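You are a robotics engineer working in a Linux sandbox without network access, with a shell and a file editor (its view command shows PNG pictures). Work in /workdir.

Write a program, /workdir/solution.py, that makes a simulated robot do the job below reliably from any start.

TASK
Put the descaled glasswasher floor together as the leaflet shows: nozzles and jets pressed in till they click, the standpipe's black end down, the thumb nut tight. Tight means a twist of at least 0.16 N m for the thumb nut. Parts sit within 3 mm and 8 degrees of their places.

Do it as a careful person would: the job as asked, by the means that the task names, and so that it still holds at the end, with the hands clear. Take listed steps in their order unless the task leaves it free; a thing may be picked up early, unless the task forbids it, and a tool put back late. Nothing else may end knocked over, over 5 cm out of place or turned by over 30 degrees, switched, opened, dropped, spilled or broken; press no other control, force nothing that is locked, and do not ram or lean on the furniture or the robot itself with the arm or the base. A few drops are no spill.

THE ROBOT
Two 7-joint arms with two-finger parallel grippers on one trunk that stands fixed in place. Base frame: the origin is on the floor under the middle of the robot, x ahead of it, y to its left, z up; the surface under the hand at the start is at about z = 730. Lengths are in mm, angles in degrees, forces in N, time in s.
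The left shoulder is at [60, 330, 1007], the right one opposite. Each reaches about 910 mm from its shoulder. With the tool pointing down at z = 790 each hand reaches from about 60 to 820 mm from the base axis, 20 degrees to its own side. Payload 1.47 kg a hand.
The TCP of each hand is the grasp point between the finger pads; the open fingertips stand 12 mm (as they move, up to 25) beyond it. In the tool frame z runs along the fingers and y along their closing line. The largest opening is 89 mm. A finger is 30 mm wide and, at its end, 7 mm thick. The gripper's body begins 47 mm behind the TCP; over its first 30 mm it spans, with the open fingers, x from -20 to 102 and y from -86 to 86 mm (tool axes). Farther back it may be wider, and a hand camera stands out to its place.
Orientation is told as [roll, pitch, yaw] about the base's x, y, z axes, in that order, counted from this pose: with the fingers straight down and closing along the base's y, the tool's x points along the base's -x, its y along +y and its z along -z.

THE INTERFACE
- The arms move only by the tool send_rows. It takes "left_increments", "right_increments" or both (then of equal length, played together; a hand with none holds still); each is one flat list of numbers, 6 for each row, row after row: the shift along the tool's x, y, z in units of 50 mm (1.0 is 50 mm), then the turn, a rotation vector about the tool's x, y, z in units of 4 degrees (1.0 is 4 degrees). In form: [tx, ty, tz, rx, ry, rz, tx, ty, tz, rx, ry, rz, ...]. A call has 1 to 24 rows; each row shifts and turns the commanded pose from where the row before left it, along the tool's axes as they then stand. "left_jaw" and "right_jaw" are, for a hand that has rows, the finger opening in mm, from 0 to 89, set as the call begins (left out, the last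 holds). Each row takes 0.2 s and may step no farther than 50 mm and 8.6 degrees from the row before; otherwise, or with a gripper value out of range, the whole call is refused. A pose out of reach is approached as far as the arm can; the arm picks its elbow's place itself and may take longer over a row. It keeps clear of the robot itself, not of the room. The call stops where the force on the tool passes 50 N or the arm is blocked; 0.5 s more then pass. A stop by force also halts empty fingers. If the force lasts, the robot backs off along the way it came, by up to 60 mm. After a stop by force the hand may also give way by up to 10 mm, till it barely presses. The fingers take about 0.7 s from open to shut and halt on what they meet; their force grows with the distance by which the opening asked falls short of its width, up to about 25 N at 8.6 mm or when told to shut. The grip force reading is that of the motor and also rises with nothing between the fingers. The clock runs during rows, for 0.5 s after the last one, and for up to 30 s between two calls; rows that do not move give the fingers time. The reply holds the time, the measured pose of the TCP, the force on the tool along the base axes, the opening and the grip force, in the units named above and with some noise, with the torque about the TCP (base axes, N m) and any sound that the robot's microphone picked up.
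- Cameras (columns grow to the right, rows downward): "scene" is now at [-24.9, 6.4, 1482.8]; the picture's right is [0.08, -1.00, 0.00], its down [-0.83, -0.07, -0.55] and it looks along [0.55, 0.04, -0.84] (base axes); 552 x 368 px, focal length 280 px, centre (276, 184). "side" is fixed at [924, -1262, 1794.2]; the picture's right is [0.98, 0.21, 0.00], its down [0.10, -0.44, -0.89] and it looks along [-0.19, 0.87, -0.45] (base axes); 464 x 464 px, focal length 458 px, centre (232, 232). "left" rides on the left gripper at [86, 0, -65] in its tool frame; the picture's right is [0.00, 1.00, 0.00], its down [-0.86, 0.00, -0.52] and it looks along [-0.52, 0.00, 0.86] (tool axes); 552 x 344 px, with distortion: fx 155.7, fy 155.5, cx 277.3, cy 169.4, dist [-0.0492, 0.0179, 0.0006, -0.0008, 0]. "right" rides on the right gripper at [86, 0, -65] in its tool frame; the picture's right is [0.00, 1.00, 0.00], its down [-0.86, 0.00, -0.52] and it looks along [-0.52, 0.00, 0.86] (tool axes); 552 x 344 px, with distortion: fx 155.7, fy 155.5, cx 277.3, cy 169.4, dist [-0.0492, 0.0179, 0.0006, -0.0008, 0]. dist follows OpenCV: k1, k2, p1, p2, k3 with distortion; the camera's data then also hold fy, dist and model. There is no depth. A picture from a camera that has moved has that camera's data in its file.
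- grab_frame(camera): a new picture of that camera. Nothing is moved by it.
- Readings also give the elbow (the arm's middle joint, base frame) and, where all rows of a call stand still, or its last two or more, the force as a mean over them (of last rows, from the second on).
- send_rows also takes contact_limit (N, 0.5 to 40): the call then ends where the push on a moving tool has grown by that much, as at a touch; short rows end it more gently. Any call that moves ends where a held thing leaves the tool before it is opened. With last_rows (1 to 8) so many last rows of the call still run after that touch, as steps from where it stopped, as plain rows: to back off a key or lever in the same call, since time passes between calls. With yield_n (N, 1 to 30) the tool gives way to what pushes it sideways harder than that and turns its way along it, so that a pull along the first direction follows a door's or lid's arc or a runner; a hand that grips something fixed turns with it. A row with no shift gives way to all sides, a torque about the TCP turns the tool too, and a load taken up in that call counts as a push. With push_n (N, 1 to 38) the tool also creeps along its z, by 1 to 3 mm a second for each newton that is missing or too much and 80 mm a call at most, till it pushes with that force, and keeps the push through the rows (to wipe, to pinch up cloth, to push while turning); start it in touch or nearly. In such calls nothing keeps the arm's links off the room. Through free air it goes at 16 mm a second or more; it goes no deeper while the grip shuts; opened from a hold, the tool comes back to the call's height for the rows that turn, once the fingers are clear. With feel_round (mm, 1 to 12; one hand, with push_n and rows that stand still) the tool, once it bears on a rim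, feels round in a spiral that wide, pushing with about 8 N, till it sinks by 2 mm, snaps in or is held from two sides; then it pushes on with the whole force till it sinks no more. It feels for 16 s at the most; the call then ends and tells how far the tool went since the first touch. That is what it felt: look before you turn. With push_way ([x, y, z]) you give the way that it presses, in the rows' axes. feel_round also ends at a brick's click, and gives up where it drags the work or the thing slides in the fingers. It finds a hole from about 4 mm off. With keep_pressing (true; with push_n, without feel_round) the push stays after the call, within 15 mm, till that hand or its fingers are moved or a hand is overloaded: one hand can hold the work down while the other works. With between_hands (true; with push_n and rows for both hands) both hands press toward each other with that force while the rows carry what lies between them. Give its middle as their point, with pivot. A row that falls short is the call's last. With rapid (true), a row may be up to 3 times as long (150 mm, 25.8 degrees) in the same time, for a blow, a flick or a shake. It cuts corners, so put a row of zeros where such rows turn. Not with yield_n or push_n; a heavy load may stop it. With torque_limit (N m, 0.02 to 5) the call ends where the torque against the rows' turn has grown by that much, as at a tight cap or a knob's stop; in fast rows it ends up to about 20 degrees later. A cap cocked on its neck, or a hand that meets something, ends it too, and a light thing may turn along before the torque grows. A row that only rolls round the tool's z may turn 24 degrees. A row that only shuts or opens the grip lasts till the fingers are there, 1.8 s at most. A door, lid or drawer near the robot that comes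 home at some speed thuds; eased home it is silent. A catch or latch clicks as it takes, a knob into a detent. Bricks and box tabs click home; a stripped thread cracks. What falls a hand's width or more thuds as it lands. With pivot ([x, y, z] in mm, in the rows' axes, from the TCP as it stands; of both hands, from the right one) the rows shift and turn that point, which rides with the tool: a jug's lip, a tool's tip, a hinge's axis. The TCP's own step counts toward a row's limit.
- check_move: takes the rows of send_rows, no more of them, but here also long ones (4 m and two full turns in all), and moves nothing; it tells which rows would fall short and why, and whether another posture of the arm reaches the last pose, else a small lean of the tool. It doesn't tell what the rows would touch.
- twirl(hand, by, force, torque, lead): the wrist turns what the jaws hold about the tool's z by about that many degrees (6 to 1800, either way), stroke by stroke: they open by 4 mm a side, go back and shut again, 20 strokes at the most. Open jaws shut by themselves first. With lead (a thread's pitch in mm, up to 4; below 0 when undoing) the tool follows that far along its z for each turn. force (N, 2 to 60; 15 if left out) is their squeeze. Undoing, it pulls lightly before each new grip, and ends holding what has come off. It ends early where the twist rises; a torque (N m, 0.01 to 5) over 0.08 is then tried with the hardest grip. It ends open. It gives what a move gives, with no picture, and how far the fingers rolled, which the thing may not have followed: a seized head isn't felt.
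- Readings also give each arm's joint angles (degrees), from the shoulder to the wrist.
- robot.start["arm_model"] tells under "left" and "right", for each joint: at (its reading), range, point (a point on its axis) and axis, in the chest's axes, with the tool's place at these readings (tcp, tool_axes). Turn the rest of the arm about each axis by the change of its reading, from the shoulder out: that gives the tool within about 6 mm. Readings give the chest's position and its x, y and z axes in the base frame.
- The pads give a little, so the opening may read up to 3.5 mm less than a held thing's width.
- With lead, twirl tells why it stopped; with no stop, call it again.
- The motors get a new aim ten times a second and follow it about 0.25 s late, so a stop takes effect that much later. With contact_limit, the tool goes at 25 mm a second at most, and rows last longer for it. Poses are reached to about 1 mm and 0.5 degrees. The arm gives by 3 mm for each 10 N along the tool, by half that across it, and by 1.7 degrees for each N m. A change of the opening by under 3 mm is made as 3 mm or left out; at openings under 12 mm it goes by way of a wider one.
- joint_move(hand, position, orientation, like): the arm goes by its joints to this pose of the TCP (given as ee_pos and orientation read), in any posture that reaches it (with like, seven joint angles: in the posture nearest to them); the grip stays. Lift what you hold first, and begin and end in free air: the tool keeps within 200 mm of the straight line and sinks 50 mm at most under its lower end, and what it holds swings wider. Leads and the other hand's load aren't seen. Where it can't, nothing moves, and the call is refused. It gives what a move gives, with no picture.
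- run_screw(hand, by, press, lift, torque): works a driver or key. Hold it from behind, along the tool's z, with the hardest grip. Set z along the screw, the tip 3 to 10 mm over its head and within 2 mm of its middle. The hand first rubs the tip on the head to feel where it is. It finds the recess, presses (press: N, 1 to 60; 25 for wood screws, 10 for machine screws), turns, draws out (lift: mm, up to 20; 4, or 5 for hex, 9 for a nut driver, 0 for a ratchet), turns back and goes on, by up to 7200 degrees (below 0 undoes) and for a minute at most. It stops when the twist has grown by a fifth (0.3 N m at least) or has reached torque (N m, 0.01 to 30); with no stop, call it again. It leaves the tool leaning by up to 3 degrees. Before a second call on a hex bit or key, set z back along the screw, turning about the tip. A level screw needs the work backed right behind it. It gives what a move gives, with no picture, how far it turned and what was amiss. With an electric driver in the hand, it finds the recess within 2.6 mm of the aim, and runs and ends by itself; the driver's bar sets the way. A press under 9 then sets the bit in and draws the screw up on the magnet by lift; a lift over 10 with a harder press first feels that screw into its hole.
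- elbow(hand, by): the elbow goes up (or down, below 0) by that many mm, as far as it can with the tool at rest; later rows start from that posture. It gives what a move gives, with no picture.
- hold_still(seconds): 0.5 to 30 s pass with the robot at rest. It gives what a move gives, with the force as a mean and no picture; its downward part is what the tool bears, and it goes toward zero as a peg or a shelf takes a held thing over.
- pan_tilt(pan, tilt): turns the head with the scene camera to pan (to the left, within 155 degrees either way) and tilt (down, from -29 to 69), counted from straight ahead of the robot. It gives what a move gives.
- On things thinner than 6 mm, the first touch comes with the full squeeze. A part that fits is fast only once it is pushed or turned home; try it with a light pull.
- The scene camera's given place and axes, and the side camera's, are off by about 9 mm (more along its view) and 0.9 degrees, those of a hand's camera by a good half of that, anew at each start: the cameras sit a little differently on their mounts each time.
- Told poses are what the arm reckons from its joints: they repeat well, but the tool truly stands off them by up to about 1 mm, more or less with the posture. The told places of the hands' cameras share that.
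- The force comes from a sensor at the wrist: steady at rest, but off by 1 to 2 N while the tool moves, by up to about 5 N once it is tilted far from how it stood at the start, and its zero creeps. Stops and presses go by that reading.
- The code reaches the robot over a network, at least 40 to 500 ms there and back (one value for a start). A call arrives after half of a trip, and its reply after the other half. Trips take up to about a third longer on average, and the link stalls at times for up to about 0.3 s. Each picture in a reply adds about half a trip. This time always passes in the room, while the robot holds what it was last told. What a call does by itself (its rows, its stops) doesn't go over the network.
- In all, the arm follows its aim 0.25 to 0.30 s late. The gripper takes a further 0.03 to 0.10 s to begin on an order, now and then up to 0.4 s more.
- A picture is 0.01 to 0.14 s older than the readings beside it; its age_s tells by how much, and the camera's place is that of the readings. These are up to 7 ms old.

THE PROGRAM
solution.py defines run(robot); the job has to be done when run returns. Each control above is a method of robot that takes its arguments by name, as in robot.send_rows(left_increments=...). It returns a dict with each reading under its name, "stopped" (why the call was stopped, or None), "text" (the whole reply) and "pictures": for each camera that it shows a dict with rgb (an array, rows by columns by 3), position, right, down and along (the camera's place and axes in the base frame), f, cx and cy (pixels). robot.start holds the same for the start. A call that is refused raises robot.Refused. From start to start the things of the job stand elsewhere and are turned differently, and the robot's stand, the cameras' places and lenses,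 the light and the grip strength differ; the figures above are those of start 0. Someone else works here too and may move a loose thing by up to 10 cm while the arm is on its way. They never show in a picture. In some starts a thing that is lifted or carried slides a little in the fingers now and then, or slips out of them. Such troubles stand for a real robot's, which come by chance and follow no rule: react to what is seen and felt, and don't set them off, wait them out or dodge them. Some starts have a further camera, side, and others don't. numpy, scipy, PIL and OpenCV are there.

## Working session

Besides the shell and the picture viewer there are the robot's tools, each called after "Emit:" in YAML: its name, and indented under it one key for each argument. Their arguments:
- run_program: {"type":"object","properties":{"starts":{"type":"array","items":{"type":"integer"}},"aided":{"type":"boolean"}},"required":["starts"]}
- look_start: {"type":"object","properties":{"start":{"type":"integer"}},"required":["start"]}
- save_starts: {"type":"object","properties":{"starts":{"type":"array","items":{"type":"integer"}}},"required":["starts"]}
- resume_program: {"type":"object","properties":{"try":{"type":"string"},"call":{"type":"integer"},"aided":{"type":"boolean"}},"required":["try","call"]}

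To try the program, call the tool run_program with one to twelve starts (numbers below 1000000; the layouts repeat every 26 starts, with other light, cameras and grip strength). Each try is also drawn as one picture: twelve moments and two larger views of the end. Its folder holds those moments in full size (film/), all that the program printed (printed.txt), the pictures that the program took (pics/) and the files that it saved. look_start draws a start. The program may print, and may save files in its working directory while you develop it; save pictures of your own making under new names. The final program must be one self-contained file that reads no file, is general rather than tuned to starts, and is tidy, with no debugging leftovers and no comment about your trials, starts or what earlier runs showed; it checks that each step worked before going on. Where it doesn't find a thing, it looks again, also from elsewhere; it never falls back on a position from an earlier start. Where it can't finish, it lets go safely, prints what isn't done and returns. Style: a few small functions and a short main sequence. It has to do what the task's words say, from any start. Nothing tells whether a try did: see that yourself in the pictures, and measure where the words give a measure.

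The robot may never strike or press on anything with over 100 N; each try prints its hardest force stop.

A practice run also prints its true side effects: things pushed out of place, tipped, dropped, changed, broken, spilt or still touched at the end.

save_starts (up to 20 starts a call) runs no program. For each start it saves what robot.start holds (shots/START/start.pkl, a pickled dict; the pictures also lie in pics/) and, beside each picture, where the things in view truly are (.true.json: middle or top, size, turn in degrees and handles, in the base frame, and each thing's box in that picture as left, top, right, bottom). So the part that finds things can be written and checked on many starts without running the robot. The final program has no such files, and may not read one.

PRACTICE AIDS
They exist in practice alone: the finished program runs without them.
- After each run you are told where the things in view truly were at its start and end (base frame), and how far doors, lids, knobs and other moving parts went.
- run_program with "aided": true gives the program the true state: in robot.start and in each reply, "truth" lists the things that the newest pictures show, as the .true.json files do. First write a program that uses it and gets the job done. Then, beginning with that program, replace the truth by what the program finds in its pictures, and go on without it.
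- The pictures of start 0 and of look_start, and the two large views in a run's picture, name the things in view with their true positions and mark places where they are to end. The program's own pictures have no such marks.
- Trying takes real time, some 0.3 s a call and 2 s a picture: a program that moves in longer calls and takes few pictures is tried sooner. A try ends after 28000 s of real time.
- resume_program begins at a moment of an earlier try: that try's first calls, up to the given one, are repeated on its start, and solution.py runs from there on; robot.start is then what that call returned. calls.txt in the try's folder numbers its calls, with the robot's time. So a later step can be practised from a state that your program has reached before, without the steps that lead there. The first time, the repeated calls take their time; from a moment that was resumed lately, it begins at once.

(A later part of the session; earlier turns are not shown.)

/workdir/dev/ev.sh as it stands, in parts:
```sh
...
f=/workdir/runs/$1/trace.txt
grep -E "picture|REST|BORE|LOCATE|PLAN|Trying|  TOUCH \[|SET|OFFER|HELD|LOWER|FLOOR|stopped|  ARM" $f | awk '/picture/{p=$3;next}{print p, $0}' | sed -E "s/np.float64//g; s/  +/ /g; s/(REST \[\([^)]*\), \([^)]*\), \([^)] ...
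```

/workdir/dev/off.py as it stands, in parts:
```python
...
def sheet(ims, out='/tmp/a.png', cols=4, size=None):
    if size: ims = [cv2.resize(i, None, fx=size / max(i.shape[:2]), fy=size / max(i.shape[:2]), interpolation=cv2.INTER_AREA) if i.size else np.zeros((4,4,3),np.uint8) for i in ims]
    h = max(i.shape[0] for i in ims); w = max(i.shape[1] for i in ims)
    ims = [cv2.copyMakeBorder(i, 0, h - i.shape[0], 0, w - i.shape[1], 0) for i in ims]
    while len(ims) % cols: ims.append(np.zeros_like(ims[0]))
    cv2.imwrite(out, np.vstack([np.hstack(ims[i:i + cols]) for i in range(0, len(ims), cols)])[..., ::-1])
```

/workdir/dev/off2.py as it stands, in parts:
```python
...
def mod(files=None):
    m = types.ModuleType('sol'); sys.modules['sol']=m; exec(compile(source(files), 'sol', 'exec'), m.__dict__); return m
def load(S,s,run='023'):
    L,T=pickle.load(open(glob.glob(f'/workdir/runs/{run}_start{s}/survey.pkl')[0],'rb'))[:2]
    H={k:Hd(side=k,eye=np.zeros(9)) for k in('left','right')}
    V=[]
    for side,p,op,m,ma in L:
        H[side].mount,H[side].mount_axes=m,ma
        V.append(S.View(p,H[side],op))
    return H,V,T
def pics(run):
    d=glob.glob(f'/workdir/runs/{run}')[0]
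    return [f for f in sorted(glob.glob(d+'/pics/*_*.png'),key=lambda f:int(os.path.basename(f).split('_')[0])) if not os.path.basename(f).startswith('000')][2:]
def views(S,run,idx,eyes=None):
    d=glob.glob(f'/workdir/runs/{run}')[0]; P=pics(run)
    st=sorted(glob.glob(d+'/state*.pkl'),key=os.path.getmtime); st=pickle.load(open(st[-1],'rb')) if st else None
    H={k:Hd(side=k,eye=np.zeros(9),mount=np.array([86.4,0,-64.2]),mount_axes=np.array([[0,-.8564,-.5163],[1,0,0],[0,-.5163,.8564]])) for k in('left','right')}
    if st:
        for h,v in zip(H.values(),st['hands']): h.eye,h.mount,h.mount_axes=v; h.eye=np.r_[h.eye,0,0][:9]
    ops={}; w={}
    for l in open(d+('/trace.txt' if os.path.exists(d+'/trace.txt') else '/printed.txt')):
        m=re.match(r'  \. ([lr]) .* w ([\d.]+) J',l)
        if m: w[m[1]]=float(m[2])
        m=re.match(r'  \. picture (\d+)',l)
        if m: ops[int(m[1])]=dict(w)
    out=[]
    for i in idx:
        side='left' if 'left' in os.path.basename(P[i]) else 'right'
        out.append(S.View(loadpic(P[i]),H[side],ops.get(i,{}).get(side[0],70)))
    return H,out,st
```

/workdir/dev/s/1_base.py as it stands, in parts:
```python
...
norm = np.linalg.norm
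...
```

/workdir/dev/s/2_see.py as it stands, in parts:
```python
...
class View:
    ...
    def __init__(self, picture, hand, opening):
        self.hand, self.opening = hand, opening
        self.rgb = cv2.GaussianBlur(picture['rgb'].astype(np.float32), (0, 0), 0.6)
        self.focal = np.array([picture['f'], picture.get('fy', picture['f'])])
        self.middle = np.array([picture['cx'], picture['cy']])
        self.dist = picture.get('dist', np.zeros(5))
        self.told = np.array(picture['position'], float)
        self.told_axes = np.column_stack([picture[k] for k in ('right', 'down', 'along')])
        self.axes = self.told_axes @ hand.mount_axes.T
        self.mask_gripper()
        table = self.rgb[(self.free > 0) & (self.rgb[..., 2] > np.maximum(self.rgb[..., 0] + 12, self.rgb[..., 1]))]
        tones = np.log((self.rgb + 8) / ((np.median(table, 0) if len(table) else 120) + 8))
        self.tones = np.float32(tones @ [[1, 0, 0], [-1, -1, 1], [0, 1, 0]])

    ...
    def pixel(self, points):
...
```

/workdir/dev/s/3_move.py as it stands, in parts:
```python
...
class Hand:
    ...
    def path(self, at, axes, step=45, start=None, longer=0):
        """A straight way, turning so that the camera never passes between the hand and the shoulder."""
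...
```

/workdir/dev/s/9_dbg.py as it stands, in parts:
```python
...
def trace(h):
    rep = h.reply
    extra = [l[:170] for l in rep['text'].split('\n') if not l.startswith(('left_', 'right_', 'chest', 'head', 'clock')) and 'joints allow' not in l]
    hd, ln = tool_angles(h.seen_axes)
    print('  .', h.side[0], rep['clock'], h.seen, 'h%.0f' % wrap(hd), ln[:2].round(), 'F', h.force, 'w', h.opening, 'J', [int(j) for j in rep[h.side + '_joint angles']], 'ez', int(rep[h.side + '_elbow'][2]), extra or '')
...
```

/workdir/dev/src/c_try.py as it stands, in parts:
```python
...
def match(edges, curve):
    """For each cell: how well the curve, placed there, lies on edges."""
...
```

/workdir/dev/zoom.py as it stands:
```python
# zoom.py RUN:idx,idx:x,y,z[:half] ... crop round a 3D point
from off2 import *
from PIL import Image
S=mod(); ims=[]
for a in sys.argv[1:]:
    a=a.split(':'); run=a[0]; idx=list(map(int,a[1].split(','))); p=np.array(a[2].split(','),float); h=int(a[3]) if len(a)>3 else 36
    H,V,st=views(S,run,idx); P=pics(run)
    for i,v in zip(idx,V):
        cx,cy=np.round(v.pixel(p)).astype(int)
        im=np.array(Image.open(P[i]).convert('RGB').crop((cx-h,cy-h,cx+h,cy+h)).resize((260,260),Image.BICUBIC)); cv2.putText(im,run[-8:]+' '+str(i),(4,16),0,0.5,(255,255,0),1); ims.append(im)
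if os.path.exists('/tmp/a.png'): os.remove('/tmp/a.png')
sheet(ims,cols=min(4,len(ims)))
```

Emit:
run_program:
  starts: [88,89,90,91,92,93,94,95,96,97,98,99]

```text
start 88: the program ran to its end; ended at 2101 s after 1029 calls; force stops 0; side effects: none; picture: runs/043_start88/film.png
truly, at the start (base frame, mm): glasswasher floor middle [654.0, -41.0, 799.0], turned -90.0 degrees; filter cup middle [524.0, -371.0, 750.0], turned 86.0 degrees; strainer lid middle [488.0, -495.0, 741.0], turned 166.0 degrees; filter cup middle [795.0, -397.0, 750.0], turned -98.0 degrees; strainer lid middle [539.0, -252.0, 741.0], turned 0.0 degrees; standpipe middle [682.0, -285.0, 759.0], turned -158.0 degrees; bearing bush middle [571.0, -452.0, 737.0], turned 3.0 degrees; wash arm middle [631.0, 154.0, 739.0], turned 3.0 degrees; spacer middle [437.0, -213.0, 737.0], turned -49.0 degrees; rinse arm middle [579.0, 236.0, 738.0], turned -1.0 degrees; thrust washer middle [740.0, -286.0, 734.0], turned 152.0 degrees; wash nozzle middle [498.0, 461.0, 740.0], turned 37.0 degrees; wash nozzle middle [446.0, 402.0, 740.0], turned -64.0 degrees; wash nozzle middle [702.0, 418.0, 740.0], turned -104.0 degrees; rinse jet middle [637.0, 431.0, 737.0], turned 112.0 degrees; rinse jet middle [462.0, 166.0, 737.0], turned -171.0 degrees
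truly, at the end (base frame, mm): glasswasher floor middle [654.0, -41.0, 799.0], turned -90.0 degrees; filter cup middle [569.0, -141.0, 757.0], turned 99.0 degrees; strainer lid middle [568.0, 59.0, 781.0], turned -133.0 degrees; filter cup middle [568.0, 58.0, 757.0], turned -54.0 degrees; strainer lid middle [570.0, -142.0, 781.0], turned 0.0 degrees; standpipe middle [739.0, -132.0, 766.0], turned -144.0 degrees; bearing bush middle [654.0, -41.0, 792.0], turned 28.0 degrees; wash arm middle [654.0, -41.0, 809.0], turned -88.0 degrees; spacer middle [653.0, -41.0, 825.0], turned -46.0 degrees; rinse arm middle [654.0, -42.0, 840.0], turned 0.0 degrees; thrust washer middle [653.0, -42.0, 853.0], turned 168.0 degrees; wash nozzle middle [658.0, -156.0, 816.0], turned 118.0 degrees; wash nozzle middle [656.0, -101.0, 816.0], turned 137.0 degrees; wash nozzle middle [651.0, 19.0, 816.0], turned -124.0 degrees; rinse jet middle [766.0, -43.0, 847.0], turned 173.0 degrees; rinse jet middle [542.0, -41.0, 847.0], turned 178.0 degrees
Trying again: the strainer lid slipped out of the fingers
Trying again: the nozzle slipped out of the fingers
Trying again: the fingers missed the nozzle
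Trying again: the fingers missed the nozzle
Trying again: the fingers missed the nozzle

start 89: the program ran to its end; ended at 1350 s after 813 calls; force stops 0; side effects: none; picture: runs/043_start89/film.png
truly, at the start (base frame, mm): glasswasher floor middle [615.0, -100.0, 799.0], turned -90.0 degrees; filter cup middle [465.0, -355.0, 750.0], turned -69.0 degrees; strainer lid middle [687.0, -520.0, 741.0], turned 143.0 degrees; filter cup middle [562.0, -358.0, 750.0], turned 23.0 degrees; strainer lid middle [785.0, -353.0, 741.0], turned 2.0 degrees; standpipe middle [530.0, -487.0, 759.0], turned 178.0 degrees; bearing bush middle [695.0, -324.0, 737.0], turned -175.0 degrees; wash arm middle [594.0, 109.0, 739.0], turned 5.0 degrees; spacer middle [423.0, -191.0, 737.0], turned -119.0 degrees; rinse arm middle [714.0, 182.0, 738.0], turned 0.0 degrees; thrust washer middle [586.0, -421.0, 734.0], turned -94.0 degrees; wash nozzle middle [769.0, 263.0, 740.0], turned 3.0 degrees; wash nozzle middle [553.0, 374.0, 739.0], turned -3.0 degrees; wash nozzle middle [555.0, 195.0, 740.0], turned -159.0 degrees; wash nozzle middle [487.0, 366.0, 740.0], turned -91.0 degrees; rinse jet middle [613.0, 387.0, 737.0], turned 138.0 degrees
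truly, at the end (base frame, mm): glasswasher floor middle [615.0, -100.0, 799.0], turned -90.0 degrees; filter cup middle [530.0, 0.0, 757.0], turned -39.0 degrees; strainer lid middle [529.0, -199.0, 781.0], turned 173.0 degrees; filter cup middle [530.0, -200.0, 757.0], turned 38.0 degrees; strainer lid middle [530.0, 0.0, 781.0], turned 17.0 degrees; standpipe middle [701.0, -191.0, 766.0], turned -152.0 degrees; bearing bush middle [615.0, -100.0, 792.0], turned -141.0 degrees; wash arm middle [614.0, -100.0, 809.0], turned 90.0 degrees; spacer middle [614.0, -100.0, 825.0], turned -102.0 degrees; rinse arm middle [615.0, -101.0, 840.0], turned -1.0 degrees; thrust washer middle [615.0, -101.0, 853.0], turned -63.0 degrees; wash nozzle middle [613.0, -215.0, 816.0], turned 48.0 degrees; wash nozzle middle [614.0, -160.0, 816.0], turned -126.0 degrees; wash nozzle middle [615.0, -40.0, 816.0], turned -138.0 degrees; rinse jet middle [727.0, -102.0, 847.0], turned -177.0 degrees; rinse jet middle [560.0, -100.0, 847.0], turned 174.0 degrees
Trying again: the strainer lid is not where it was

start 90: the program ran to its end; ended at 1392 s after 822 calls; force stops 0; side effects: none; picture: runs/043_start90/film.png
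truly, at the start (base frame, mm): glasswasher floor middle [558.0, 61.0, 799.0], turned -87.0 degrees; filter cup middle [480.0, -205.0, 750.0], turned -58.0 degrees; strainer lid middle [574.0, -191.0, 741.0], turned -88.0 degrees; filter cup middle [533.0, -350.0, 750.0], turned 161.0 degrees; strainer lid middle [443.0, -389.0, 741.0], turned -4.0 degrees; standpipe middle [421.0, -292.0, 759.0], turned -126.0 degrees; bearing bush middle [682.0, -274.0, 737.0], turned -105.0 degrees; wash arm middle [555.0, 265.0, 739.0], turned 2.0 degrees; spacer middle [813.0, -377.0, 737.0], turned 171.0 degrees; rinse arm middle [543.0, 355.0, 738.0], turned 1.0 degrees; thrust washer middle [401.0, -199.0, 734.0], turned -105.0 degrees; wash nozzle middle [739.0, 496.0, 740.0], turned 112.0 degrees; wash nozzle middle [372.0, 380.0, 740.0], turned 89.0 degrees; rinse jet middle [580.0, 526.0, 737.0], turned 63.0 degrees; rinse jet middle [384.0, 267.0, 737.0], turned -50.0 degrees; rinse jet middle [392.0, 433.0, 737.0], turned 106.0 degrees
truly, at the end (base frame, mm): glasswasher floor middle [558.0, 61.0, 799.0], turned -87.0 degrees; filter cup middle [479.0, -44.0, 757.0], turned -43.0 degrees; strainer lid middle [479.0, -44.0, 781.0], turned -73.0 degrees; filter cup middle [467.0, 155.0, 757.0], turned -152.0 degrees; strainer lid middle [466.0, 156.0, 781.0], turned 56.0 degrees; standpipe middle [648.0, -24.0, 766.0], turned -96.0 degrees; bearing bush middle [557.0, 60.0, 792.0], turned -61.0 degrees; wash arm middle [557.0, 61.0, 809.0], turned -85.0 degrees; spacer middle [558.0, 60.0, 825.0], turned -148.0 degrees; rinse arm middle [557.0, 61.0, 840.0], turned 2.0 degrees; thrust washer middle [557.0, 61.0, 853.0], turned -88.0 degrees; wash nozzle middle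 [566.0, -54.0, 816.0], turned 103.0 degrees; wash nozzle middle [562.0, 1.0, 816.0], turned 96.0 degrees; wash nozzle middle [552.0, 121.0, 816.0], turned 131.0 degrees; rinse jet middle [445.0, 58.0, 847.0], turned 113.0 degrees; rinse jet middle [502.0, 59.0, 847.0], turned -177.0 degrees
Trying again: the fingers met something at the rinse arm
Trying again: the jet slipped out of the fingers

start 91: the program ran to its end; ended at 1424 s after 792 calls; force stops 0; side effects: none; picture: runs/043_start91/film.png
truly, at the start (base frame, mm): glasswasher floor middle [583.0, -165.0, 799.0], turned -87.0 degrees; filter cup middle [482.0, -604.0, 750.0], turned -165.0 degrees; strainer lid middle [506.0, -497.0, 741.0], turned -28.0 degrees; filter cup middle [681.0, -394.0, 750.0], turned -93.0 degrees; strainer lid middle [597.0, -552.0, 741.0], turned -45.0 degrees; standpipe middle [846.0, -570.0, 759.0], turned -77.0 degrees; bearing bush middle [757.0, -375.0, 737.0], turned -123.0 degrees; wash arm middle [583.0, 56.0, 739.0], turned -9.0 degrees; spacer middle [582.0, -448.0, 737.0], turned 76.0 degrees; rinse arm middle [615.0, 133.0, 738.0], turned 0.0 degrees; thrust washer middle [600.0, -365.0, 734.0], turned 162.0 degrees; wash nozzle middle [475.0, 208.0, 740.0], turned 15.0 degrees; wash nozzle middle [463.0, 293.0, 740.0], turned 113.0 degrees; wash nozzle middle [432.0, 197.0, 740.0], turned -58.0 degrees; rinse jet middle [734.0, 339.0, 737.0], turned -153.0 degrees; rinse jet middle [426.0, 147.0, 737.0], turned 9.0 degrees
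truly, at the end (base frame, mm): glasswasher floor middle [583.0, -165.0, 799.0], turned -87.0 degrees; filter cup middle [494.0, -68.0, 757.0], turned -105.0 degrees; strainer lid middle [494.0, -68.0, 781.0], turned 32.0 degrees; filter cup middle [503.0, -268.0, 757.0], turned -78.0 degrees; strainer lid middle [503.0, -267.0, 781.0], turned -14.0 degrees; standpipe middle [672.0, -250.0, 766.0], turned 14.0 degrees; bearing bush middle [583.0, -165.0, 792.0], turned -107.0 degrees; wash arm middle [582.0, -165.0, 809.0], turned 92.0 degrees; spacer middle [583.0, -165.0, 825.0], turned 109.0 degrees; rinse arm middle [583.0, -164.0, 840.0], turned 2.0 degrees; thrust washer middle [583.0, -165.0, 853.0], turned -138.0 degrees; wash nozzle middle [584.0, -225.0, 816.0], turned 16.0 degrees; wash nozzle middle [586.0, -280.0, 816.0], turned -101.0 degrees; wash nozzle middle [581.0, -105.0, 816.0], turned 156.0 degrees; rinse jet middle [528.0, -166.0, 847.0], turned -176.0 degrees; rinse jet middle [471.0, -168.0, 847.0], turned -176.0 degrees
Trying again: the fingers missed the strainer lid

start 92: the program ran to its end; ended at 1680 s after 904 calls; force stops 0; side effects: none; picture: runs/043_start92/film.png
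truly, at the start (base frame, mm): glasswasher floor middle [557.0, 58.0, 799.0], turned 171.0 degrees; filter cup middle [682.0, -175.0, 750.0], turned -41.0 degrees; strainer lid middle [516.0, -159.0, 741.0], turned -7.0 degrees; filter cup middle [427.0, -189.0, 750.0], turned -61.0 degrees; strainer lid middle [465.0, -307.0, 741.0], turned 137.0 degrees; standpipe middle [337.0, -300.0, 759.0], turned -63.0 degrees; bearing bush middle [439.0, -396.0, 737.0], turned -148.0 degrees; wash arm middle [337.0, 83.0, 739.0], turned -87.0 degrees; spacer middle [704.0, -329.0, 737.0], turned 53.0 degrees; rinse arm middle [416.0, 280.0, 738.0], turned -2.0 degrees; thrust washer middle [530.0, -234.0, 734.0], turned 111.0 degrees; wash nozzle middle [593.0, 252.0, 740.0], turned -158.0 degrees; wash nozzle middle [314.0, 329.0, 740.0], turned 28.0 degrees; wash nozzle middle [573.0, 338.0, 740.0], turned -76.0 degrees; wash nozzle middle [424.0, 342.0, 740.0], turned -137.0 degrees; rinse jet middle [712.0, 264.0, 737.0], turned 29.0 degrees
truly, at the end (base frame, mm): glasswasher floor middle [557.0, 58.0, 799.0], turned 171.0 degrees; filter cup middle [669.0, 126.0, 757.0], turned -12.0 degrees; strainer lid middle [669.0, 126.0, 781.0], turned 9.0 degrees; filter cup middle [472.0, 157.0, 757.0], turned -30.0 degrees; strainer lid middle [471.0, 157.0, 781.0], turned -178.0 degrees; standpipe middle [455.0, -11.0, 766.0], turned -19.0 degrees; bearing bush middle [557.0, 58.0, 792.0], turned -87.0 degrees; wash arm middle [557.0, 58.0, 809.0], turned -10.0 degrees; spacer middle [557.0, 58.0, 825.0], turned 92.0 degrees; rinse arm middle [557.0, 58.0, 840.0], turned -98.0 degrees; wash nozzle middle [671.0, 39.0, 816.0], turned -62.0 degrees; wash nozzle middle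 [616.0, 48.0, 816.0], turned -25.0 degrees; wash nozzle middle [444.0, 78.0, 816.0], turned 4.0 degrees; wash nozzle middle [498.0, 69.0, 816.0], turned -56.0 degrees; rinse jet middle [564.0, 112.0, 847.0], turned 116.0 degrees; rinse jet middle [541.0, -53.0, 847.0], turned 55.0 degrees
Trying again: the fingers missed the spacer

start 93: the program ran to its end; ended at 1445 s after 799 calls; force stops 0; side effects: none; picture: runs/043_start93/film.png
truly, at the start (base frame, mm): glasswasher floor middle [662.0, -72.0, 799.0], turned -177.0 degrees; filter cup middle [822.0, -388.0, 750.0], turned -37.0 degrees; strainer lid middle [492.0, -375.0, 741.0], turned 92.0 degrees; filter cup middle [641.0, -270.0, 750.0], turned -26.0 degrees; strainer lid middle [572.0, -366.0, 741.0], turned -87.0 degrees; standpipe middle [650.0, -368.0, 759.0], turned 65.0 degrees; bearing bush middle [654.0, -470.0, 737.0], turned -53.0 degrees; wash arm middle [628.0, 144.0, 739.0], turned 3.0 degrees; spacer middle [764.0, -282.0, 737.0], turned 68.0 degrees; rinse arm middle [587.0, 247.0, 738.0], turned -174.0 degrees; thrust washer middle [561.0, -459.0, 734.0], turned -50.0 degrees; wash nozzle middle [611.0, 442.0, 740.0], turned 109.0 degrees; wash nozzle middle [440.0, 162.0, 740.0], turned 154.0 degrees; wash nozzle middle [569.0, 421.0, 740.0], turned -96.0 degrees; wash nozzle middle [510.0, 458.0, 740.0], turned 24.0 degrees; rinse jet middle [439.0, -96.0, 737.0], turned -137.0 degrees
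truly, at the end (base frame, mm): glasswasher floor middle [662.0, -72.0, 799.0], turned -177.0 degrees; filter cup middle [756.0, 19.0, 757.0], turned 8.0 degrees; strainer lid middle [756.0, 19.0, 781.0], turned -178.0 degrees; filter cup middle [557.0, 8.0, 757.0], turned -25.0 degrees; strainer lid middle [558.0, 8.0, 781.0], turned -57.0 degrees; standpipe middle [577.0, -161.0, 766.0], turned 80.0 degrees; bearing bush middle [661.0, -72.0, 792.0], turned -15.0 degrees; wash arm middle [662.0, -71.0, 809.0], turned 4.0 degrees; spacer middle [661.0, -71.0, 825.0], turned 92.0 degrees; rinse arm middle [662.0, -72.0, 840.0], turned 95.0 degrees; thrust washer middle [662.0, -72.0, 853.0], turned -6.0 degrees; wash nozzle middle [776.0, -63.0, 816.0], turned -24.0 degrees; wash nozzle middle [547.0, -79.0, 816.0], turned 23.0 degrees; wash nozzle middle [602.0, -75.0, 816.0], turned 124.0 degrees; wash nozzle middle [721.0, -67.0, 816.0], turned -35.0 degrees; rinse jet middle [666.0, -127.0, 847.0], turned 104.0 degrees

start 94: the program ran to its end; ended at 1457 s after 798 calls; force stops 0; side effects: none; picture: runs/043_start94/film.png
truly, at the start (base frame, mm): glasswasher floor middle [635.0, -82.0, 799.0], turned -91.0 degrees; filter cup middle [620.0, -400.0, 750.0], turned 176.0 degrees; strainer lid middle [540.0, -464.0, 741.0], turned 154.0 degrees; filter cup middle [713.0, -414.0, 750.0], turned -13.0 degrees; strainer lid middle [570.0, -562.0, 741.0], turned 79.0 degrees; standpipe middle [749.0, -523.0, 759.0], turned 143.0 degrees; bearing bush middle [783.0, -268.0, 737.0], turned 85.0 degrees; wash arm middle [674.0, 118.0, 739.0], turned 1.0 degrees; spacer middle [515.0, -338.0, 737.0], turned 41.0 degrees; rinse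 arm middle [665.0, 183.0, 738.0], turned 0.0 degrees; thrust washer middle [836.0, -165.0, 734.0], turned 27.0 degrees; wash nozzle middle [654.0, 226.0, 740.0], turned 129.0 degrees; wash nozzle middle [491.0, 308.0, 740.0], turned -31.0 degrees; rinse jet middle [564.0, 425.0, 737.0], turned -160.0 degrees; thumb nut middle [597.0, -291.0, 738.0], turned 87.0 degrees
truly, at the end (base frame, mm): glasswasher floor middle [635.0, -82.0, 799.0], turned -91.0 degrees; filter cup middle [549.0, -181.0, 757.0], turned -169.0 degrees; strainer lid middle [549.0, -181.0, 781.0], turned -176.0 degrees; filter cup middle [551.0, 19.0, 757.0], turned 16.0 degrees; strainer lid middle [551.0, 19.0, 781.0], turned 139.0 degrees; standpipe middle [719.0, -173.0, 766.0], turned 173.0 degrees; bearing bush middle [634.0, -82.0, 792.0], turned 142.0 degrees; wash arm middle [635.0, -83.0, 809.0], turned -92.0 degrees; spacer middle [634.0, -82.0, 825.0], turned 60.0 degrees; rinse arm middle [635.0, -83.0, 840.0], turned -2.0 degrees; thrust washer middle [635.0, -82.0, 853.0], turned 58.0 degrees; wash nozzle middle [632.0, -198.0, 816.0], turned -145.0 degrees; wash nozzle middle [633.0, -143.0, 816.0], turned 40.0 degrees; wash nozzle middle [636.0, -23.0, 816.0], turned -63.0 degrees; wash nozzle middle [638.0, 32.0, 816.0], turned 132.0 degrees; rinse jet middle [523.0, -78.0, 847.0], turned -172.0 degrees

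start 95: the program ran to its end; ended at 1357 s after 770 calls; force stops 0; side effects: none; picture: runs/043_start95/film.png
truly, at the start (base frame, mm): glasswasher floor middle [556.0, 8.0, 799.0], turned -87.0 degrees; filter cup middle [408.0, -264.0, 750.0], turned 98.0 degrees; strainer lid middle [615.0, -224.0, 741.0], turned -38.0 degrees; filter cup middle [695.0, -490.0, 750.0], turned 179.0 degrees; strainer lid middle [642.0, -376.0, 741.0], turned 70.0 degrees; standpipe middle [442.0, -447.0, 759.0], turned -31.0 degrees; bearing bush middle [557.0, -423.0, 737.0], turned 44.0 degrees; wash arm middle [534.0, 226.0, 739.0], turned 0.0 degrees; spacer middle [456.0, -191.0, 737.0], turned -6.0 degrees; rinse arm middle [594.0, 292.0, 738.0], turned 0.0 degrees; thrust washer middle [417.0, -359.0, 734.0], turned 55.0 degrees; wash nozzle middle [734.0, 379.0, 739.0], turned 80.0 degrees; wash nozzle middle [676.0, 460.0, 740.0], turned 59.0 degrees; wash nozzle middle [423.0, 389.0, 740.0], turned 84.0 degrees; wash nozzle middle [514.0, 490.0, 740.0], turned -20.0 degrees; rinse jet middle [620.0, 452.0, 737.0], turned 39.0 degrees
truly, at the end (base frame, mm): glasswasher floor middle [556.0, 8.0, 799.0], turned -87.0 degrees; filter cup middle [466.0, 104.0, 757.0], turned 127.0 degrees; strainer lid middle [475.0, -96.0, 781.0], turned -22.0 degrees; filter cup middle [475.0, -96.0, 757.0], turned -135.0 degrees; strainer lid middle [466.0, 103.0, 781.0], turned 115.0 degrees; standpipe middle [645.0, -78.0, 766.0], turned 15.0 degrees; bearing bush middle [555.0, 8.0, 792.0], turned 104.0 degrees; wash arm middle [556.0, 8.0, 809.0], turned -86.0 degrees; spacer middle [555.0, 8.0, 825.0], turned -33.0 degrees; rinse arm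 middle [556.0, 8.0, 840.0], turned 1.0 degrees; thrust washer middle [556.0, 8.0, 853.0], turned 70.0 degrees; wash nozzle middle [564.0, -107.0, 816.0], turned 175.0 degrees; wash nozzle middle [552.0, 68.0, 816.0], turned 34.0 degrees; wash nozzle middle [560.0, -52.0, 816.0], turned 87.0 degrees; rinse jet middle [668.0, 10.0, 847.0], turned -177.0 degrees; rinse jet middle [611.0, 9.0, 847.0], turned 157.0 degrees

start 96: the program ran to its end; ended at 1513 s after 835 calls; force stops 0; side effects: none; picture: runs/043_start96/film.png
truly, at the start (base frame, mm): glasswasher floor middle [538.0, -96.0, 799.0], turned -84.0 degrees; filter cup middle [581.0, -450.0, 750.0], turned 111.0 degrees; strainer lid middle [478.0, -329.0, 741.0], turned -2.0 degrees; filter cup middle [559.0, -567.0, 750.0], turned -141.0 degrees; strainer lid middle [699.0, -395.0, 741.0], turned 170.0 degrees; standpipe middle [456.0, -400.0, 759.0], turned -118.0 degrees; bearing bush middle [730.0, -324.0, 737.0], turned -151.0 degrees; wash arm middle [565.0, 107.0, 739.0], turned 0.0 degrees; spacer middle [470.0, -580.0, 737.0], turned 104.0 degrees; rinse arm middle [516.0, 172.0, 738.0], turned 3.0 degrees; thrust washer middle [379.0, -474.0, 734.0], turned -26.0 degrees; wash nozzle middle [733.0, 333.0, 740.0], turned 77.0 degrees; wash nozzle middle [597.0, 357.0, 740.0], turned -152.0 degrees; wash nozzle middle [541.0, 405.0, 740.0], turned -134.0 degrees; wash nozzle middle [730.0, 393.0, 740.0], turned -23.0 degrees; rinse jet middle [407.0, 234.0, 737.0], turned 116.0 degrees
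truly, at the end (base frame, mm): glasswasher floor middle [538.0, -96.0, 799.0], turned -84.0 degrees; filter cup middle [463.0, -204.0, 757.0], turned 145.0 degrees; strainer lid middle [464.0, -204.0, 781.0], turned 12.0 degrees; filter cup middle [443.0, -5.0, 757.0], turned -65.0 degrees; strainer lid middle [443.0, -5.0, 781.0], turned -145.0 degrees; standpipe middle [632.0, -177.0, 766.0], turned -89.0 degrees; bearing bush middle [538.0, -95.0, 792.0], turned -98.0 degrees; wash arm middle [538.0, -96.0, 809.0], turned 95.0 degrees; spacer middle [538.0, -96.0, 825.0], turned -162.0 degrees; rinse arm middle [539.0, -96.0, 840.0], turned 6.0 degrees; thrust washer middle [539.0, -96.0, 853.0], turned 36.0 degrees; wash nozzle middle [543.0, -156.0, 816.0], turned 49.0 degrees; wash nozzle middle [532.0, -36.0, 816.0], turned 123.0 degrees; wash nozzle middle [548.0, -210.0, 816.0], turned -143.0 degrees; wash nozzle middle [527.0, 19.0, 816.0], turned -22.0 degrees; rinse jet middle [484.0, -102.0, 847.0], turned -171.0 degrees
Trying again: the bush slipped out of the fingers
Trying again: the nozzle slipped out of the fingers

start 97: the program ran to its end; ended at 1507 s after 858 calls; force stops 0; side effects: none; picture: runs/043_start97/film.png
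truly, at the start (base frame, mm): glasswasher floor middle [600.0, -96.0, 799.0], turned -92.0 degrees; filter cup middle [826.0, -290.0, 750.0], turned 123.0 degrees; strainer lid middle [669.0, -303.0, 741.0], turned 88.0 degrees; filter cup middle [574.0, -347.0, 750.0], turned 14.0 degrees; strainer lid middle [712.0, -380.0, 741.0], turned 1.0 degrees; standpipe middle [603.0, -553.0, 759.0], turned -160.0 degrees; bearing bush middle [466.0, -297.0, 737.0], turned -41.0 degrees; wash arm middle [623.0, 108.0, 739.0], turned 4.0 degrees; spacer middle [622.0, -457.0, 737.0], turned -17.0 degrees; rinse arm middle [596.0, 177.0, 738.0], turned -2.0 degrees; thrust washer middle [500.0, -454.0, 734.0], turned -55.0 degrees; wash nozzle middle [508.0, 311.0, 740.0], turned -84.0 degrees; wash nozzle middle [689.0, 426.0, 740.0], turned 42.0 degrees; wash nozzle middle [448.0, 123.0, 740.0], turned 39.0 degrees; wash nozzle middle [458.0, 293.0, 740.0], turned 40.0 degrees; rinse jet middle [711.0, 229.0, 737.0], turned -71.0 degrees
truly, at the end (base frame, mm): glasswasher floor middle [688.0, -90.0, 799.0], turned -91.0 degrees; filter cup middle [605.0, 12.0, 757.0], turned 169.0 degrees; strainer lid middle [601.0, -188.0, 781.0], turned 103.0 degrees; filter cup middle [602.0, -188.0, 757.0], turned 29.0 degrees; strainer lid middle [605.0, 12.0, 781.0], turned 32.0 degrees; standpipe middle [772.0, -182.0, 766.0], turned -130.0 degrees; bearing bush middle [688.0, -90.0, 792.0], turned -33.0 degrees; wash arm middle [689.0, -90.0, 809.0], turned -92.0 degrees; spacer middle [688.0, -90.0, 825.0], turned 14.0 degrees; rinse arm middle [688.0, -91.0, 840.0], turned -1.0 degrees; thrust washer middle [688.0, -90.0, 853.0], turned -25.0 degrees; wash nozzle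 middle [691.0, -30.0, 816.0], turned -143.0 degrees; wash nozzle middle [693.0, 25.0, 816.0], turned 6.0 degrees; wash nozzle middle [685.0, -205.0, 816.0], turned -8.0 degrees; wash nozzle middle [687.0, -150.0, 816.0], turned -21.0 degrees; rinse jet middle [633.0, -90.0, 847.0], turned -179.0 degrees
Trying again: the thumb nut slipped out of the fingers

start 98: the program ran to its end; ended at 1704 s after 885 calls; force stops 0; side effects: none; picture: runs/043_start98/film.png
truly, at the start (base frame, mm): glasswasher floor middle [630.0, -101.0, 799.0], turned -89.0 degrees; filter cup middle [394.0, -191.0, 750.0], turned 48.0 degrees; strainer lid middle [414.0, -315.0, 741.0], turned -39.0 degrees; filter cup middle [590.0, -466.0, 750.0], turned -177.0 degrees; strainer lid middle [474.0, -521.0, 741.0], turned 16.0 degrees; standpipe middle [404.0, -433.0, 759.0], turned -162.0 degrees; bearing bush middle [494.0, -348.0, 737.0], turned 15.0 degrees; wash arm middle [563.0, 100.0, 739.0], turned -1.0 degrees; spacer middle [745.0, -305.0, 737.0], turned -121.0 degrees; rinse arm middle [715.0, 167.0, 738.0], turned 177.0 degrees; thrust washer middle [643.0, -606.0, 734.0], turned 69.0 degrees; wash nozzle middle [402.0, 246.0, 740.0], turned -3.0 degrees; wash nozzle middle [489.0, 187.0, 740.0], turned 118.0 degrees; rinse jet middle [402.0, -47.0, 737.0], turned 87.0 degrees; rinse jet middle [522.0, 381.0, 737.0], turned -133.0 degrees; rinse jet middle [410.0, 396.0, 737.0], turned -178.0 degrees
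truly, at the end (base frame, mm): glasswasher floor middle [630.0, -101.0, 799.0], turned -89.0 degrees; filter cup middle [543.0, -2.0, 757.0], turned 47.0 degrees; strainer lid middle [542.0, -2.0, 781.0], turned -9.0 degrees; filter cup middle [547.0, -202.0, 757.0], turned -148.0 degrees; strainer lid middle [547.0, -202.0, 781.0], turned 60.0 degrees; standpipe middle [717.0, -190.0, 766.0], turned -139.0 degrees; bearing bush middle [629.0, -101.0, 792.0], turned 30.0 degrees; wash arm middle [629.0, -101.0, 809.0], turned 90.0 degrees; spacer middle [630.0, -101.0, 825.0], turned -48.0 degrees; rinse arm middle [629.0, -101.0, 840.0], turned 169.0 degrees; thrust washer middle [630.0, -100.0, 853.0], turned -54.0 degrees; wash nozzle middle [630.0, 14.0, 816.0], turned -50.0 degrees; wash nozzle middle [629.0, -41.0, 816.0], turned 61.0 degrees; wash nozzle middle [629.0, -161.0, 816.0], turned -76.0 degrees; wash nozzle middle [629.0, -216.0, 816.0], turned 73.0 degrees; rinse jet middle [519.0, -79.0, 847.0], turned 177.0 degrees
Trying again: the fingers missed the jet
Trying again: the jet slipped out of the fingers
Trying again: the thumb nut slipped out of the fingers
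Trying again: the thumb nut does not come tight
Trying again: there is no clear way
Trying again: there is no clear way
Trying again: there is no clear way
Trying again: there is no clear way
Trying again: there is no clear way
Trying again: there is no clear way
Stopped, as the thumb nut gave too much trouble. Not fitted: thumb nut

start 99: the program ran to its end; ended at 1495 s after 807 calls; force stops 0; side effects: none; picture: runs/043_start99/film.png
truly, at the start (base frame, mm): glasswasher floor middle [615.0, -150.0, 799.0], turned -90.0 degrees; filter cup middle [681.0, -545.0, 750.0], turned -1.0 degrees; strainer lid middle [522.0, -487.0, 741.0], turned 167.0 degrees; filter cup middle [543.0, -377.0, 750.0], turned -65.0 degrees; strainer lid middle [638.0, -399.0, 741.0], turned 80.0 degrees; standpipe middle [587.0, -684.0, 759.0], turned -1.0 degrees; bearing bush middle [667.0, -485.0, 737.0], turned -97.0 degrees; wash arm middle [557.0, 59.0, 739.0], turned -178.0 degrees; spacer middle [447.0, -334.0, 737.0], turned -29.0 degrees; rinse arm middle [615.0, 133.0, 738.0], turned 0.0 degrees; thrust washer middle [531.0, -597.0, 734.0], turned 134.0 degrees; wash nozzle middle [493.0, 349.0, 740.0], turned 149.0 degrees; wash nozzle middle [607.0, 322.0, 740.0], turned -62.0 degrees; rinse jet middle [593.0, 387.0, 737.0], turned 82.0 degrees; rinse jet middle [439.0, 134.0, 737.0], turned 176.0 degrees; thumb nut middle [594.0, -566.0, 738.0], turned 51.0 degrees
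truly, at the end (base frame, mm): glasswasher floor middle [615.0, -150.0, 799.0], turned -90.0 degrees; filter cup middle [529.0, -50.0, 757.0], turned 43.0 degrees; strainer lid middle [529.0, -50.0, 781.0], turned -147.0 degrees; filter cup middle [530.0, -250.0, 757.0], turned -50.0 degrees; strainer lid middle [529.0, -250.0, 781.0], turned 95.0 degrees; standpipe middle [700.0, -240.0, 766.0], turned 46.0 degrees; bearing bush middle [615.0, -150.0, 792.0], turned -62.0 degrees; wash arm middle [615.0, -150.0, 809.0], turned -90.0 degrees; rinse arm middle [615.0, -150.0, 840.0], turned -2.0 degrees; thrust washer middle [615.0, -150.0, 853.0], turned -179.0 degrees; rinse jet middle [670.0, -152.0, 847.0], turned 170.0 degrees; rinse jet middle [503.0, -146.0, 847.0], turned -177.0 degrees; rinse jet middle [560.0, -148.0, 847.0], turned -151.0 degrees; thumb nut middle [615.0, -150.0, 866.0], turned 95.0 degrees; player front shell middle [475.0, 646.0, 737.0], turned 0.0 degrees; nozzle holder middle [610.0, 235.0, 737.0], turned -90.0 degrees
```

```bash
cd /workdir/dev; sed -n '/LOCATE thumb nut/,$p' ../runs/043_start98/trace.txt | sed -E "s/ J \[[^]]*\] ez [0-9]+//; s/; the commanded pose.*//; s/  +/ /g" | grep -v "^ \. [lr] .*w 89\|^ \. [lr] .*w 88" | cut -c1-190 | awk '/Trying again: there/{n++} n<1' | grep -v "picture\|WAY" | tail -42
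```

```text
 . r 1296.6 [ 642.66 -339.92 808.8 ] h-0 [ 0. -0.] F [ 0. 0.1 -0.5] w 31.9 
 . r 1298.2 [ 634.56 -194.02 901.4 ] h9 [-0. 0.] F [ 0.3 -0.3 -0.2] w 0.0 ['stopped in row 5 (right hand): the held thing left the tool
Trying again: the thumb nut slipped out of the fingers
 . r 1300.5 [ 634.76 -193.32 941.2 ] h9 [-0. 0.] F [0.2 0.2 0. ] w 0.0 
 . r 1303.6 [ 400.46 -449.82 1000.3 ] h0 [0. 0.] F [0. 0.1 0.1] w 0.0 
REFLOOR [-0.42 0.36 -0.09] [0. 0. 0.55 0. 0.69 0.72]
 . r 1337.9 [ 634.96 -193.52 885.4 ] h83 [15. -2.] F [-0.1 -0.3 0.5] w 70.1 
 . r 1339.0 [ 634.76 -193.42 885.6 ] h83 [15. -2.] F [-0.2 -0.1 0.3] w 70.1 
 . r 1344.3 [ 634.96 -193.62 885.5 ] h-57 [-13. -8.] F [-0.1 -0.2 0.3] w 70.1 
 . r 1345.4 [ 634.96 -193.62 885.4 ] h-57 [-12. -8.] F [-0.1 0. 0.3] w 70.1 
LEAF [ 796. -190. -1.] 0.34
RACK [560. 284. 0.] 0.59
STOCK 1 of 1 nut(638,-306) 0.69/0.18
 . r 1353.7 [ 626.16 -291.62 842. ] h-48 [-11. -10.] F [0.4 0.3 0.3] w 70.1 
 . r 1354.6 [ 625.96 -293.02 817.2 ] h-48 [-11. -10.] F [ 0.2 -0.1 0.3] w 70.1 
 . r 1355.7 [ 625.46 -293.22 816.7 ] h-48 [-11. -10.] F [-0.2 0.1 0.2] w 70.1 
 LOCATE thumb nut 0 [ 637.66 -308.01 -0. ] [0.8] 730.0
PLANS [np.float64(0.2)]
PLAN thumb nut 0 right lean 0 h 330 gap 16 0.2 (np.float64(0.0), 0, (0, 0), 15)
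 . r 1357.6 [ 638.46 -306.22 813.8 ] h-30 [ 0. -0.] F [0.1 0.3 0.7] w 48.0 
 . r 1358.6 [ 637.16 -307.72 813.4 ] h-30 [-0. -0.] F [0.2 0. 0.2] w 48.0 
 LOCATE thumb nut 0 [ 639.33 -309.08 -0. ] [0.56] 730.0
 . r 1359.8 [ 639.46 -309.22 788.8 ] h-30 [ 0. -0.] F [0. 0.2 0.2] w 48.0 
 . r 1361.9 [ 639.06 -309.42 757.3 ] h-30 [ 0. -0.] F [ 0. -0.2 0.3] w 48.0 
 . r 1363.3 [ 639.26 -309.32 757.7 ] h-30 [ 0. -0.] F [0.1 0.2 0.6] w 31.9 
 . r 1364.8 [ 639.26 -308.42 832.9 ] h-30 [ 0. -0.] F [ 0.1 0.2 -0.4] w 31.9 
 . r 1367.0 [ 630.96 -101.22 935.2 ] h15 [0. 0.] F [ 0.2 -0.1 -0.4] w 31.9 
 . r 1368.7 [ 630.96 -100.52 910.2 ] h15 [0. 0.] F [-0.1 0.1 -0.6] w 31.9 
 . r 1369.8 [631.16 -99.72 910.7 ] h15 [0. 0.] F [-0.1 0.1 -0.5] w 31.9 
 HELD thumb nut [ 0.86 -0.05] [0.35]
 FLOOR [ 0.17 -0.26 -0.08] [0.72]
 . r 1371.1 [ 630.36 -100.62 898.5 ] h15 [0. 0.] F [ 0. 0.1 -0.5] w 31.9 
 . r 1372.5 [ 630.06 -100.32 895.7 ] h15 [0. 0.] F [-0.2 0.1 0.6] w 31.9 ["stopped in row 2 (right hand): the force on the tool changed by as much as was asked
 LOWER [0.77 0.63 3. ] [-0.2 0.1 0.6]
 . r 1377.1 [ 631.86 -100.02 884.8 ] h15 [0. 0.] F [0.1 0.2 1.3] w 31.9 ['the right tool went since the first touch: [1.7, 0.1, -11.0]', 'stopped in row 2 (right hand): it sank and bears aga
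 . r 1440.7 [ 630.36 -100.32 886.6 ] h-145 [-0. -0.] F [-0.3 0.2 0. ] w 48.0 ['fingers rolled: 1060.0', 'strokes: 7']
 . r 1502.2 [ 630.56 -100.92 887.2 ] h-146 [1. 0.] F [-0.3 0.1 -0.2] w 48.0 ['fingers rolled: 900.0', 'strokes: 6']
 . r 1564.3 [ 629.76 -100.12 886.9 ] h-147 [ 0. -0.] F [-0.2 0.1 0. ] w 48.0 ['fingers rolled: 900.0', 'strokes: 6']
 . r 1625.8 [629.76 -99.82 886.6 ] h-147 [ 0. -1.] F [-0.4 0.1 -0.1] w 47.7 ['fingers rolled: 900.0', 'strokes: 6']
 . r 1687.7 [ 629.56 -100.52 887.6 ] h-147 [ 0. -1.] F [-0.3 0.2 -0.2] w 47.1 ['fingers rolled: 900.0', 'strokes: 6']
Trying again: the thumb nut does not come tight
 . r 1690.0 [ 629.16 -100.42 927.5 ] h-147 [ 0. -1.] F [-0.2 0.1 -0.3] w 47.1 
```

View /workdir/runs/043_start98/film.png

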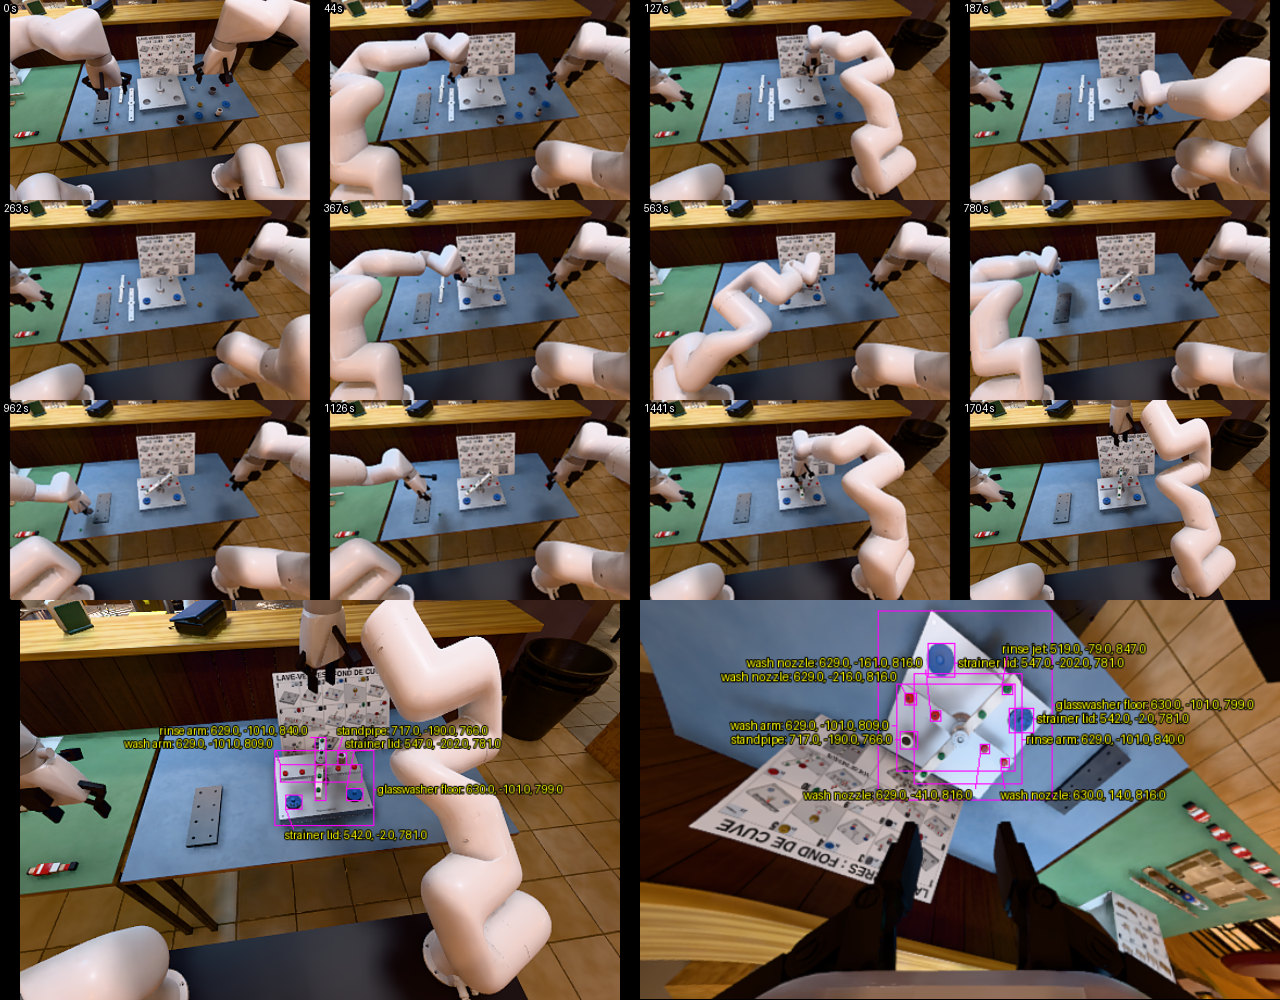

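```bash
cd /workdir/dev && grep -E "picture|LOCATE thumb|HELD thumb" ../runs/043_start98/trace.txt | grep -B1 "thumb" | grep -v "^--" | paste - - | cut -c1-110;  grep -E "picture|LOCATE thumb|HELD thumb" ../runs/043_start97/trace.txt | grep -B1 "thumb" | grep -v "^--" | paste - - | cut -c1-110; grep -c . ../runs/043_start98/calls.txt
```

```text
  . picture 106	  LOCATE thumb nut 0 [ 642.32 -339.67    0.  ] [0.86] 730.0
  . picture 107	  LOCATE thumb nut 0 [ 642.93 -340.42   -0.  ] [0.66] 730.0
  . picture 116	  LOCATE thumb nut 0 [ 637.66 -308.01   -0.  ] [0.8] 730.0
  . picture 117	  LOCATE thumb nut 0 [ 639.33 -309.08   -0.  ] [0.56] 730.0
  . picture 118	  HELD thumb nut [ 0.86 -0.05] [0.35]
  . picture 95	  LOCATE thumb nut 0 [ 716.44 -530.86   -0.  ] [0.86] 730.0
  . picture 96	  LOCATE thumb nut 0 [ 717.2  -531.57   -0.  ] [0.73] 730.0
  . picture 105	  LOCATE thumb nut 0 [ 710.46 -452.32   -0.  ] [0.8] 730.0
  . picture 106	  LOCATE thumb nut 0 [ 711.04 -452.54   -0.  ] [0.76] 730.0
  . picture 107	  HELD thumb nut [-0.16 -0.08] [0.74]
885
```

```bash
cd /workdir/dev && python3 zoom.py 043_start98:106,107:642.5,-340,742:28 043_start98:116,117:638.5,-308.5,742:28 043_start97:95,96:717,-531,742:28 043_start98:118:631,-100,892:50 043_start97:107:688,-90,892:50 2>&1 | tail -3
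```

```text
(no output)
```

View /tmp/a.png

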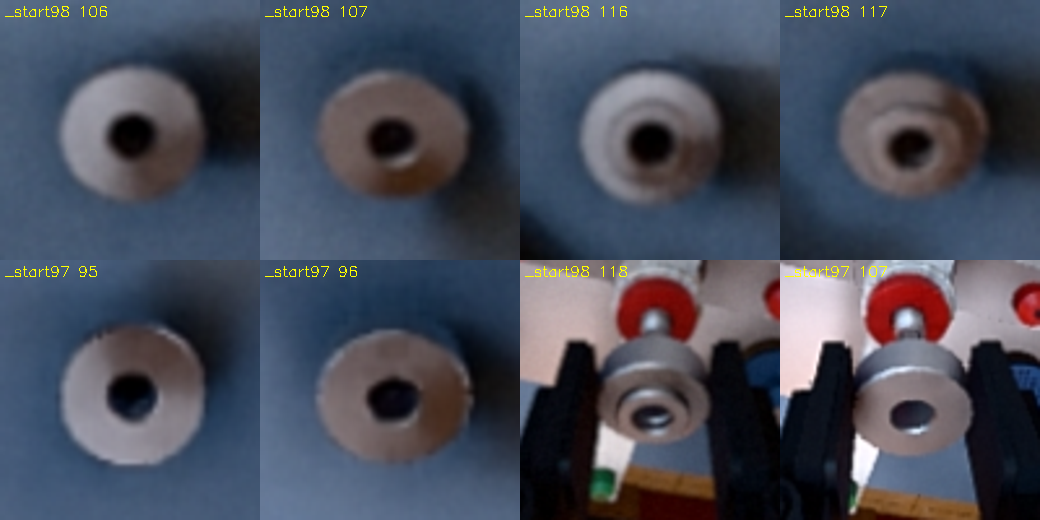

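```bash
cd /workdir/dev && cat > t43.py <<'EOF'
from off2 import *
from PIL import Image
S=mod(); ims=[]
for name,z in (('bush',737),('spacer',737),('washer',734),('thumb nut',738)):
  cands=[]
  for d in sorted(glob.glob('/workdir/runs/043*')):
    run=os.path.basename(d); P=pics(run)
    for l in open(d+'/trace.txt'):
        m=re.match(r'  \. picture (\d+)',l)
        if m: i=int(m[1])
        m=re.match(r'  LOCATE %s 0 \[(.*?)\] \[(.*?)\]'%name,l)
        if m and float(m[2])>0.5: p=np.array(m[1].split(),float); break
    p[2]=z
    for k in range(14,i):
        j=json.load(open(P[k][:-4]+'.json')); pos=np.array(j['position']); dv=p-pos; dist=np.linalg.norm(dv); el=np.degrees(np.arcsin(-dv[2]/dist))
        if el<45 and dist<260 and dv@np.array(j['along'])/dist>0.55 and dv@np.array(j['down'])/dist<0.3: cands.append((dist+2*el,run,k,p))
  for _,run,k,p in sorted(cands,key=lambda c:c[0])[:5]:
    H,V,st=views(S,run,[k]); cx,cy=np.round(V[0].pixel(p)).astype(int); h=30
    im=np.array(Image.open(pics(run)[k]).convert('RGB').crop((cx-h,cy-h,cx+h,cy+h)).resize((200,200),Image.BICUBIC)); cv2.putText(im,run[-2:]+' %d'%k,(4,16),0,0.5,(255,255,0),1); ims.append(im)
os.path.exists('/tmp/a.png') and os.remove('/tmp/a.png')
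sheet(ims,cols=5)
EOF
sed -i '1a import json' t43.py; python3 t43.py 2>&1 | tail -3
```

```text
(no output)
```

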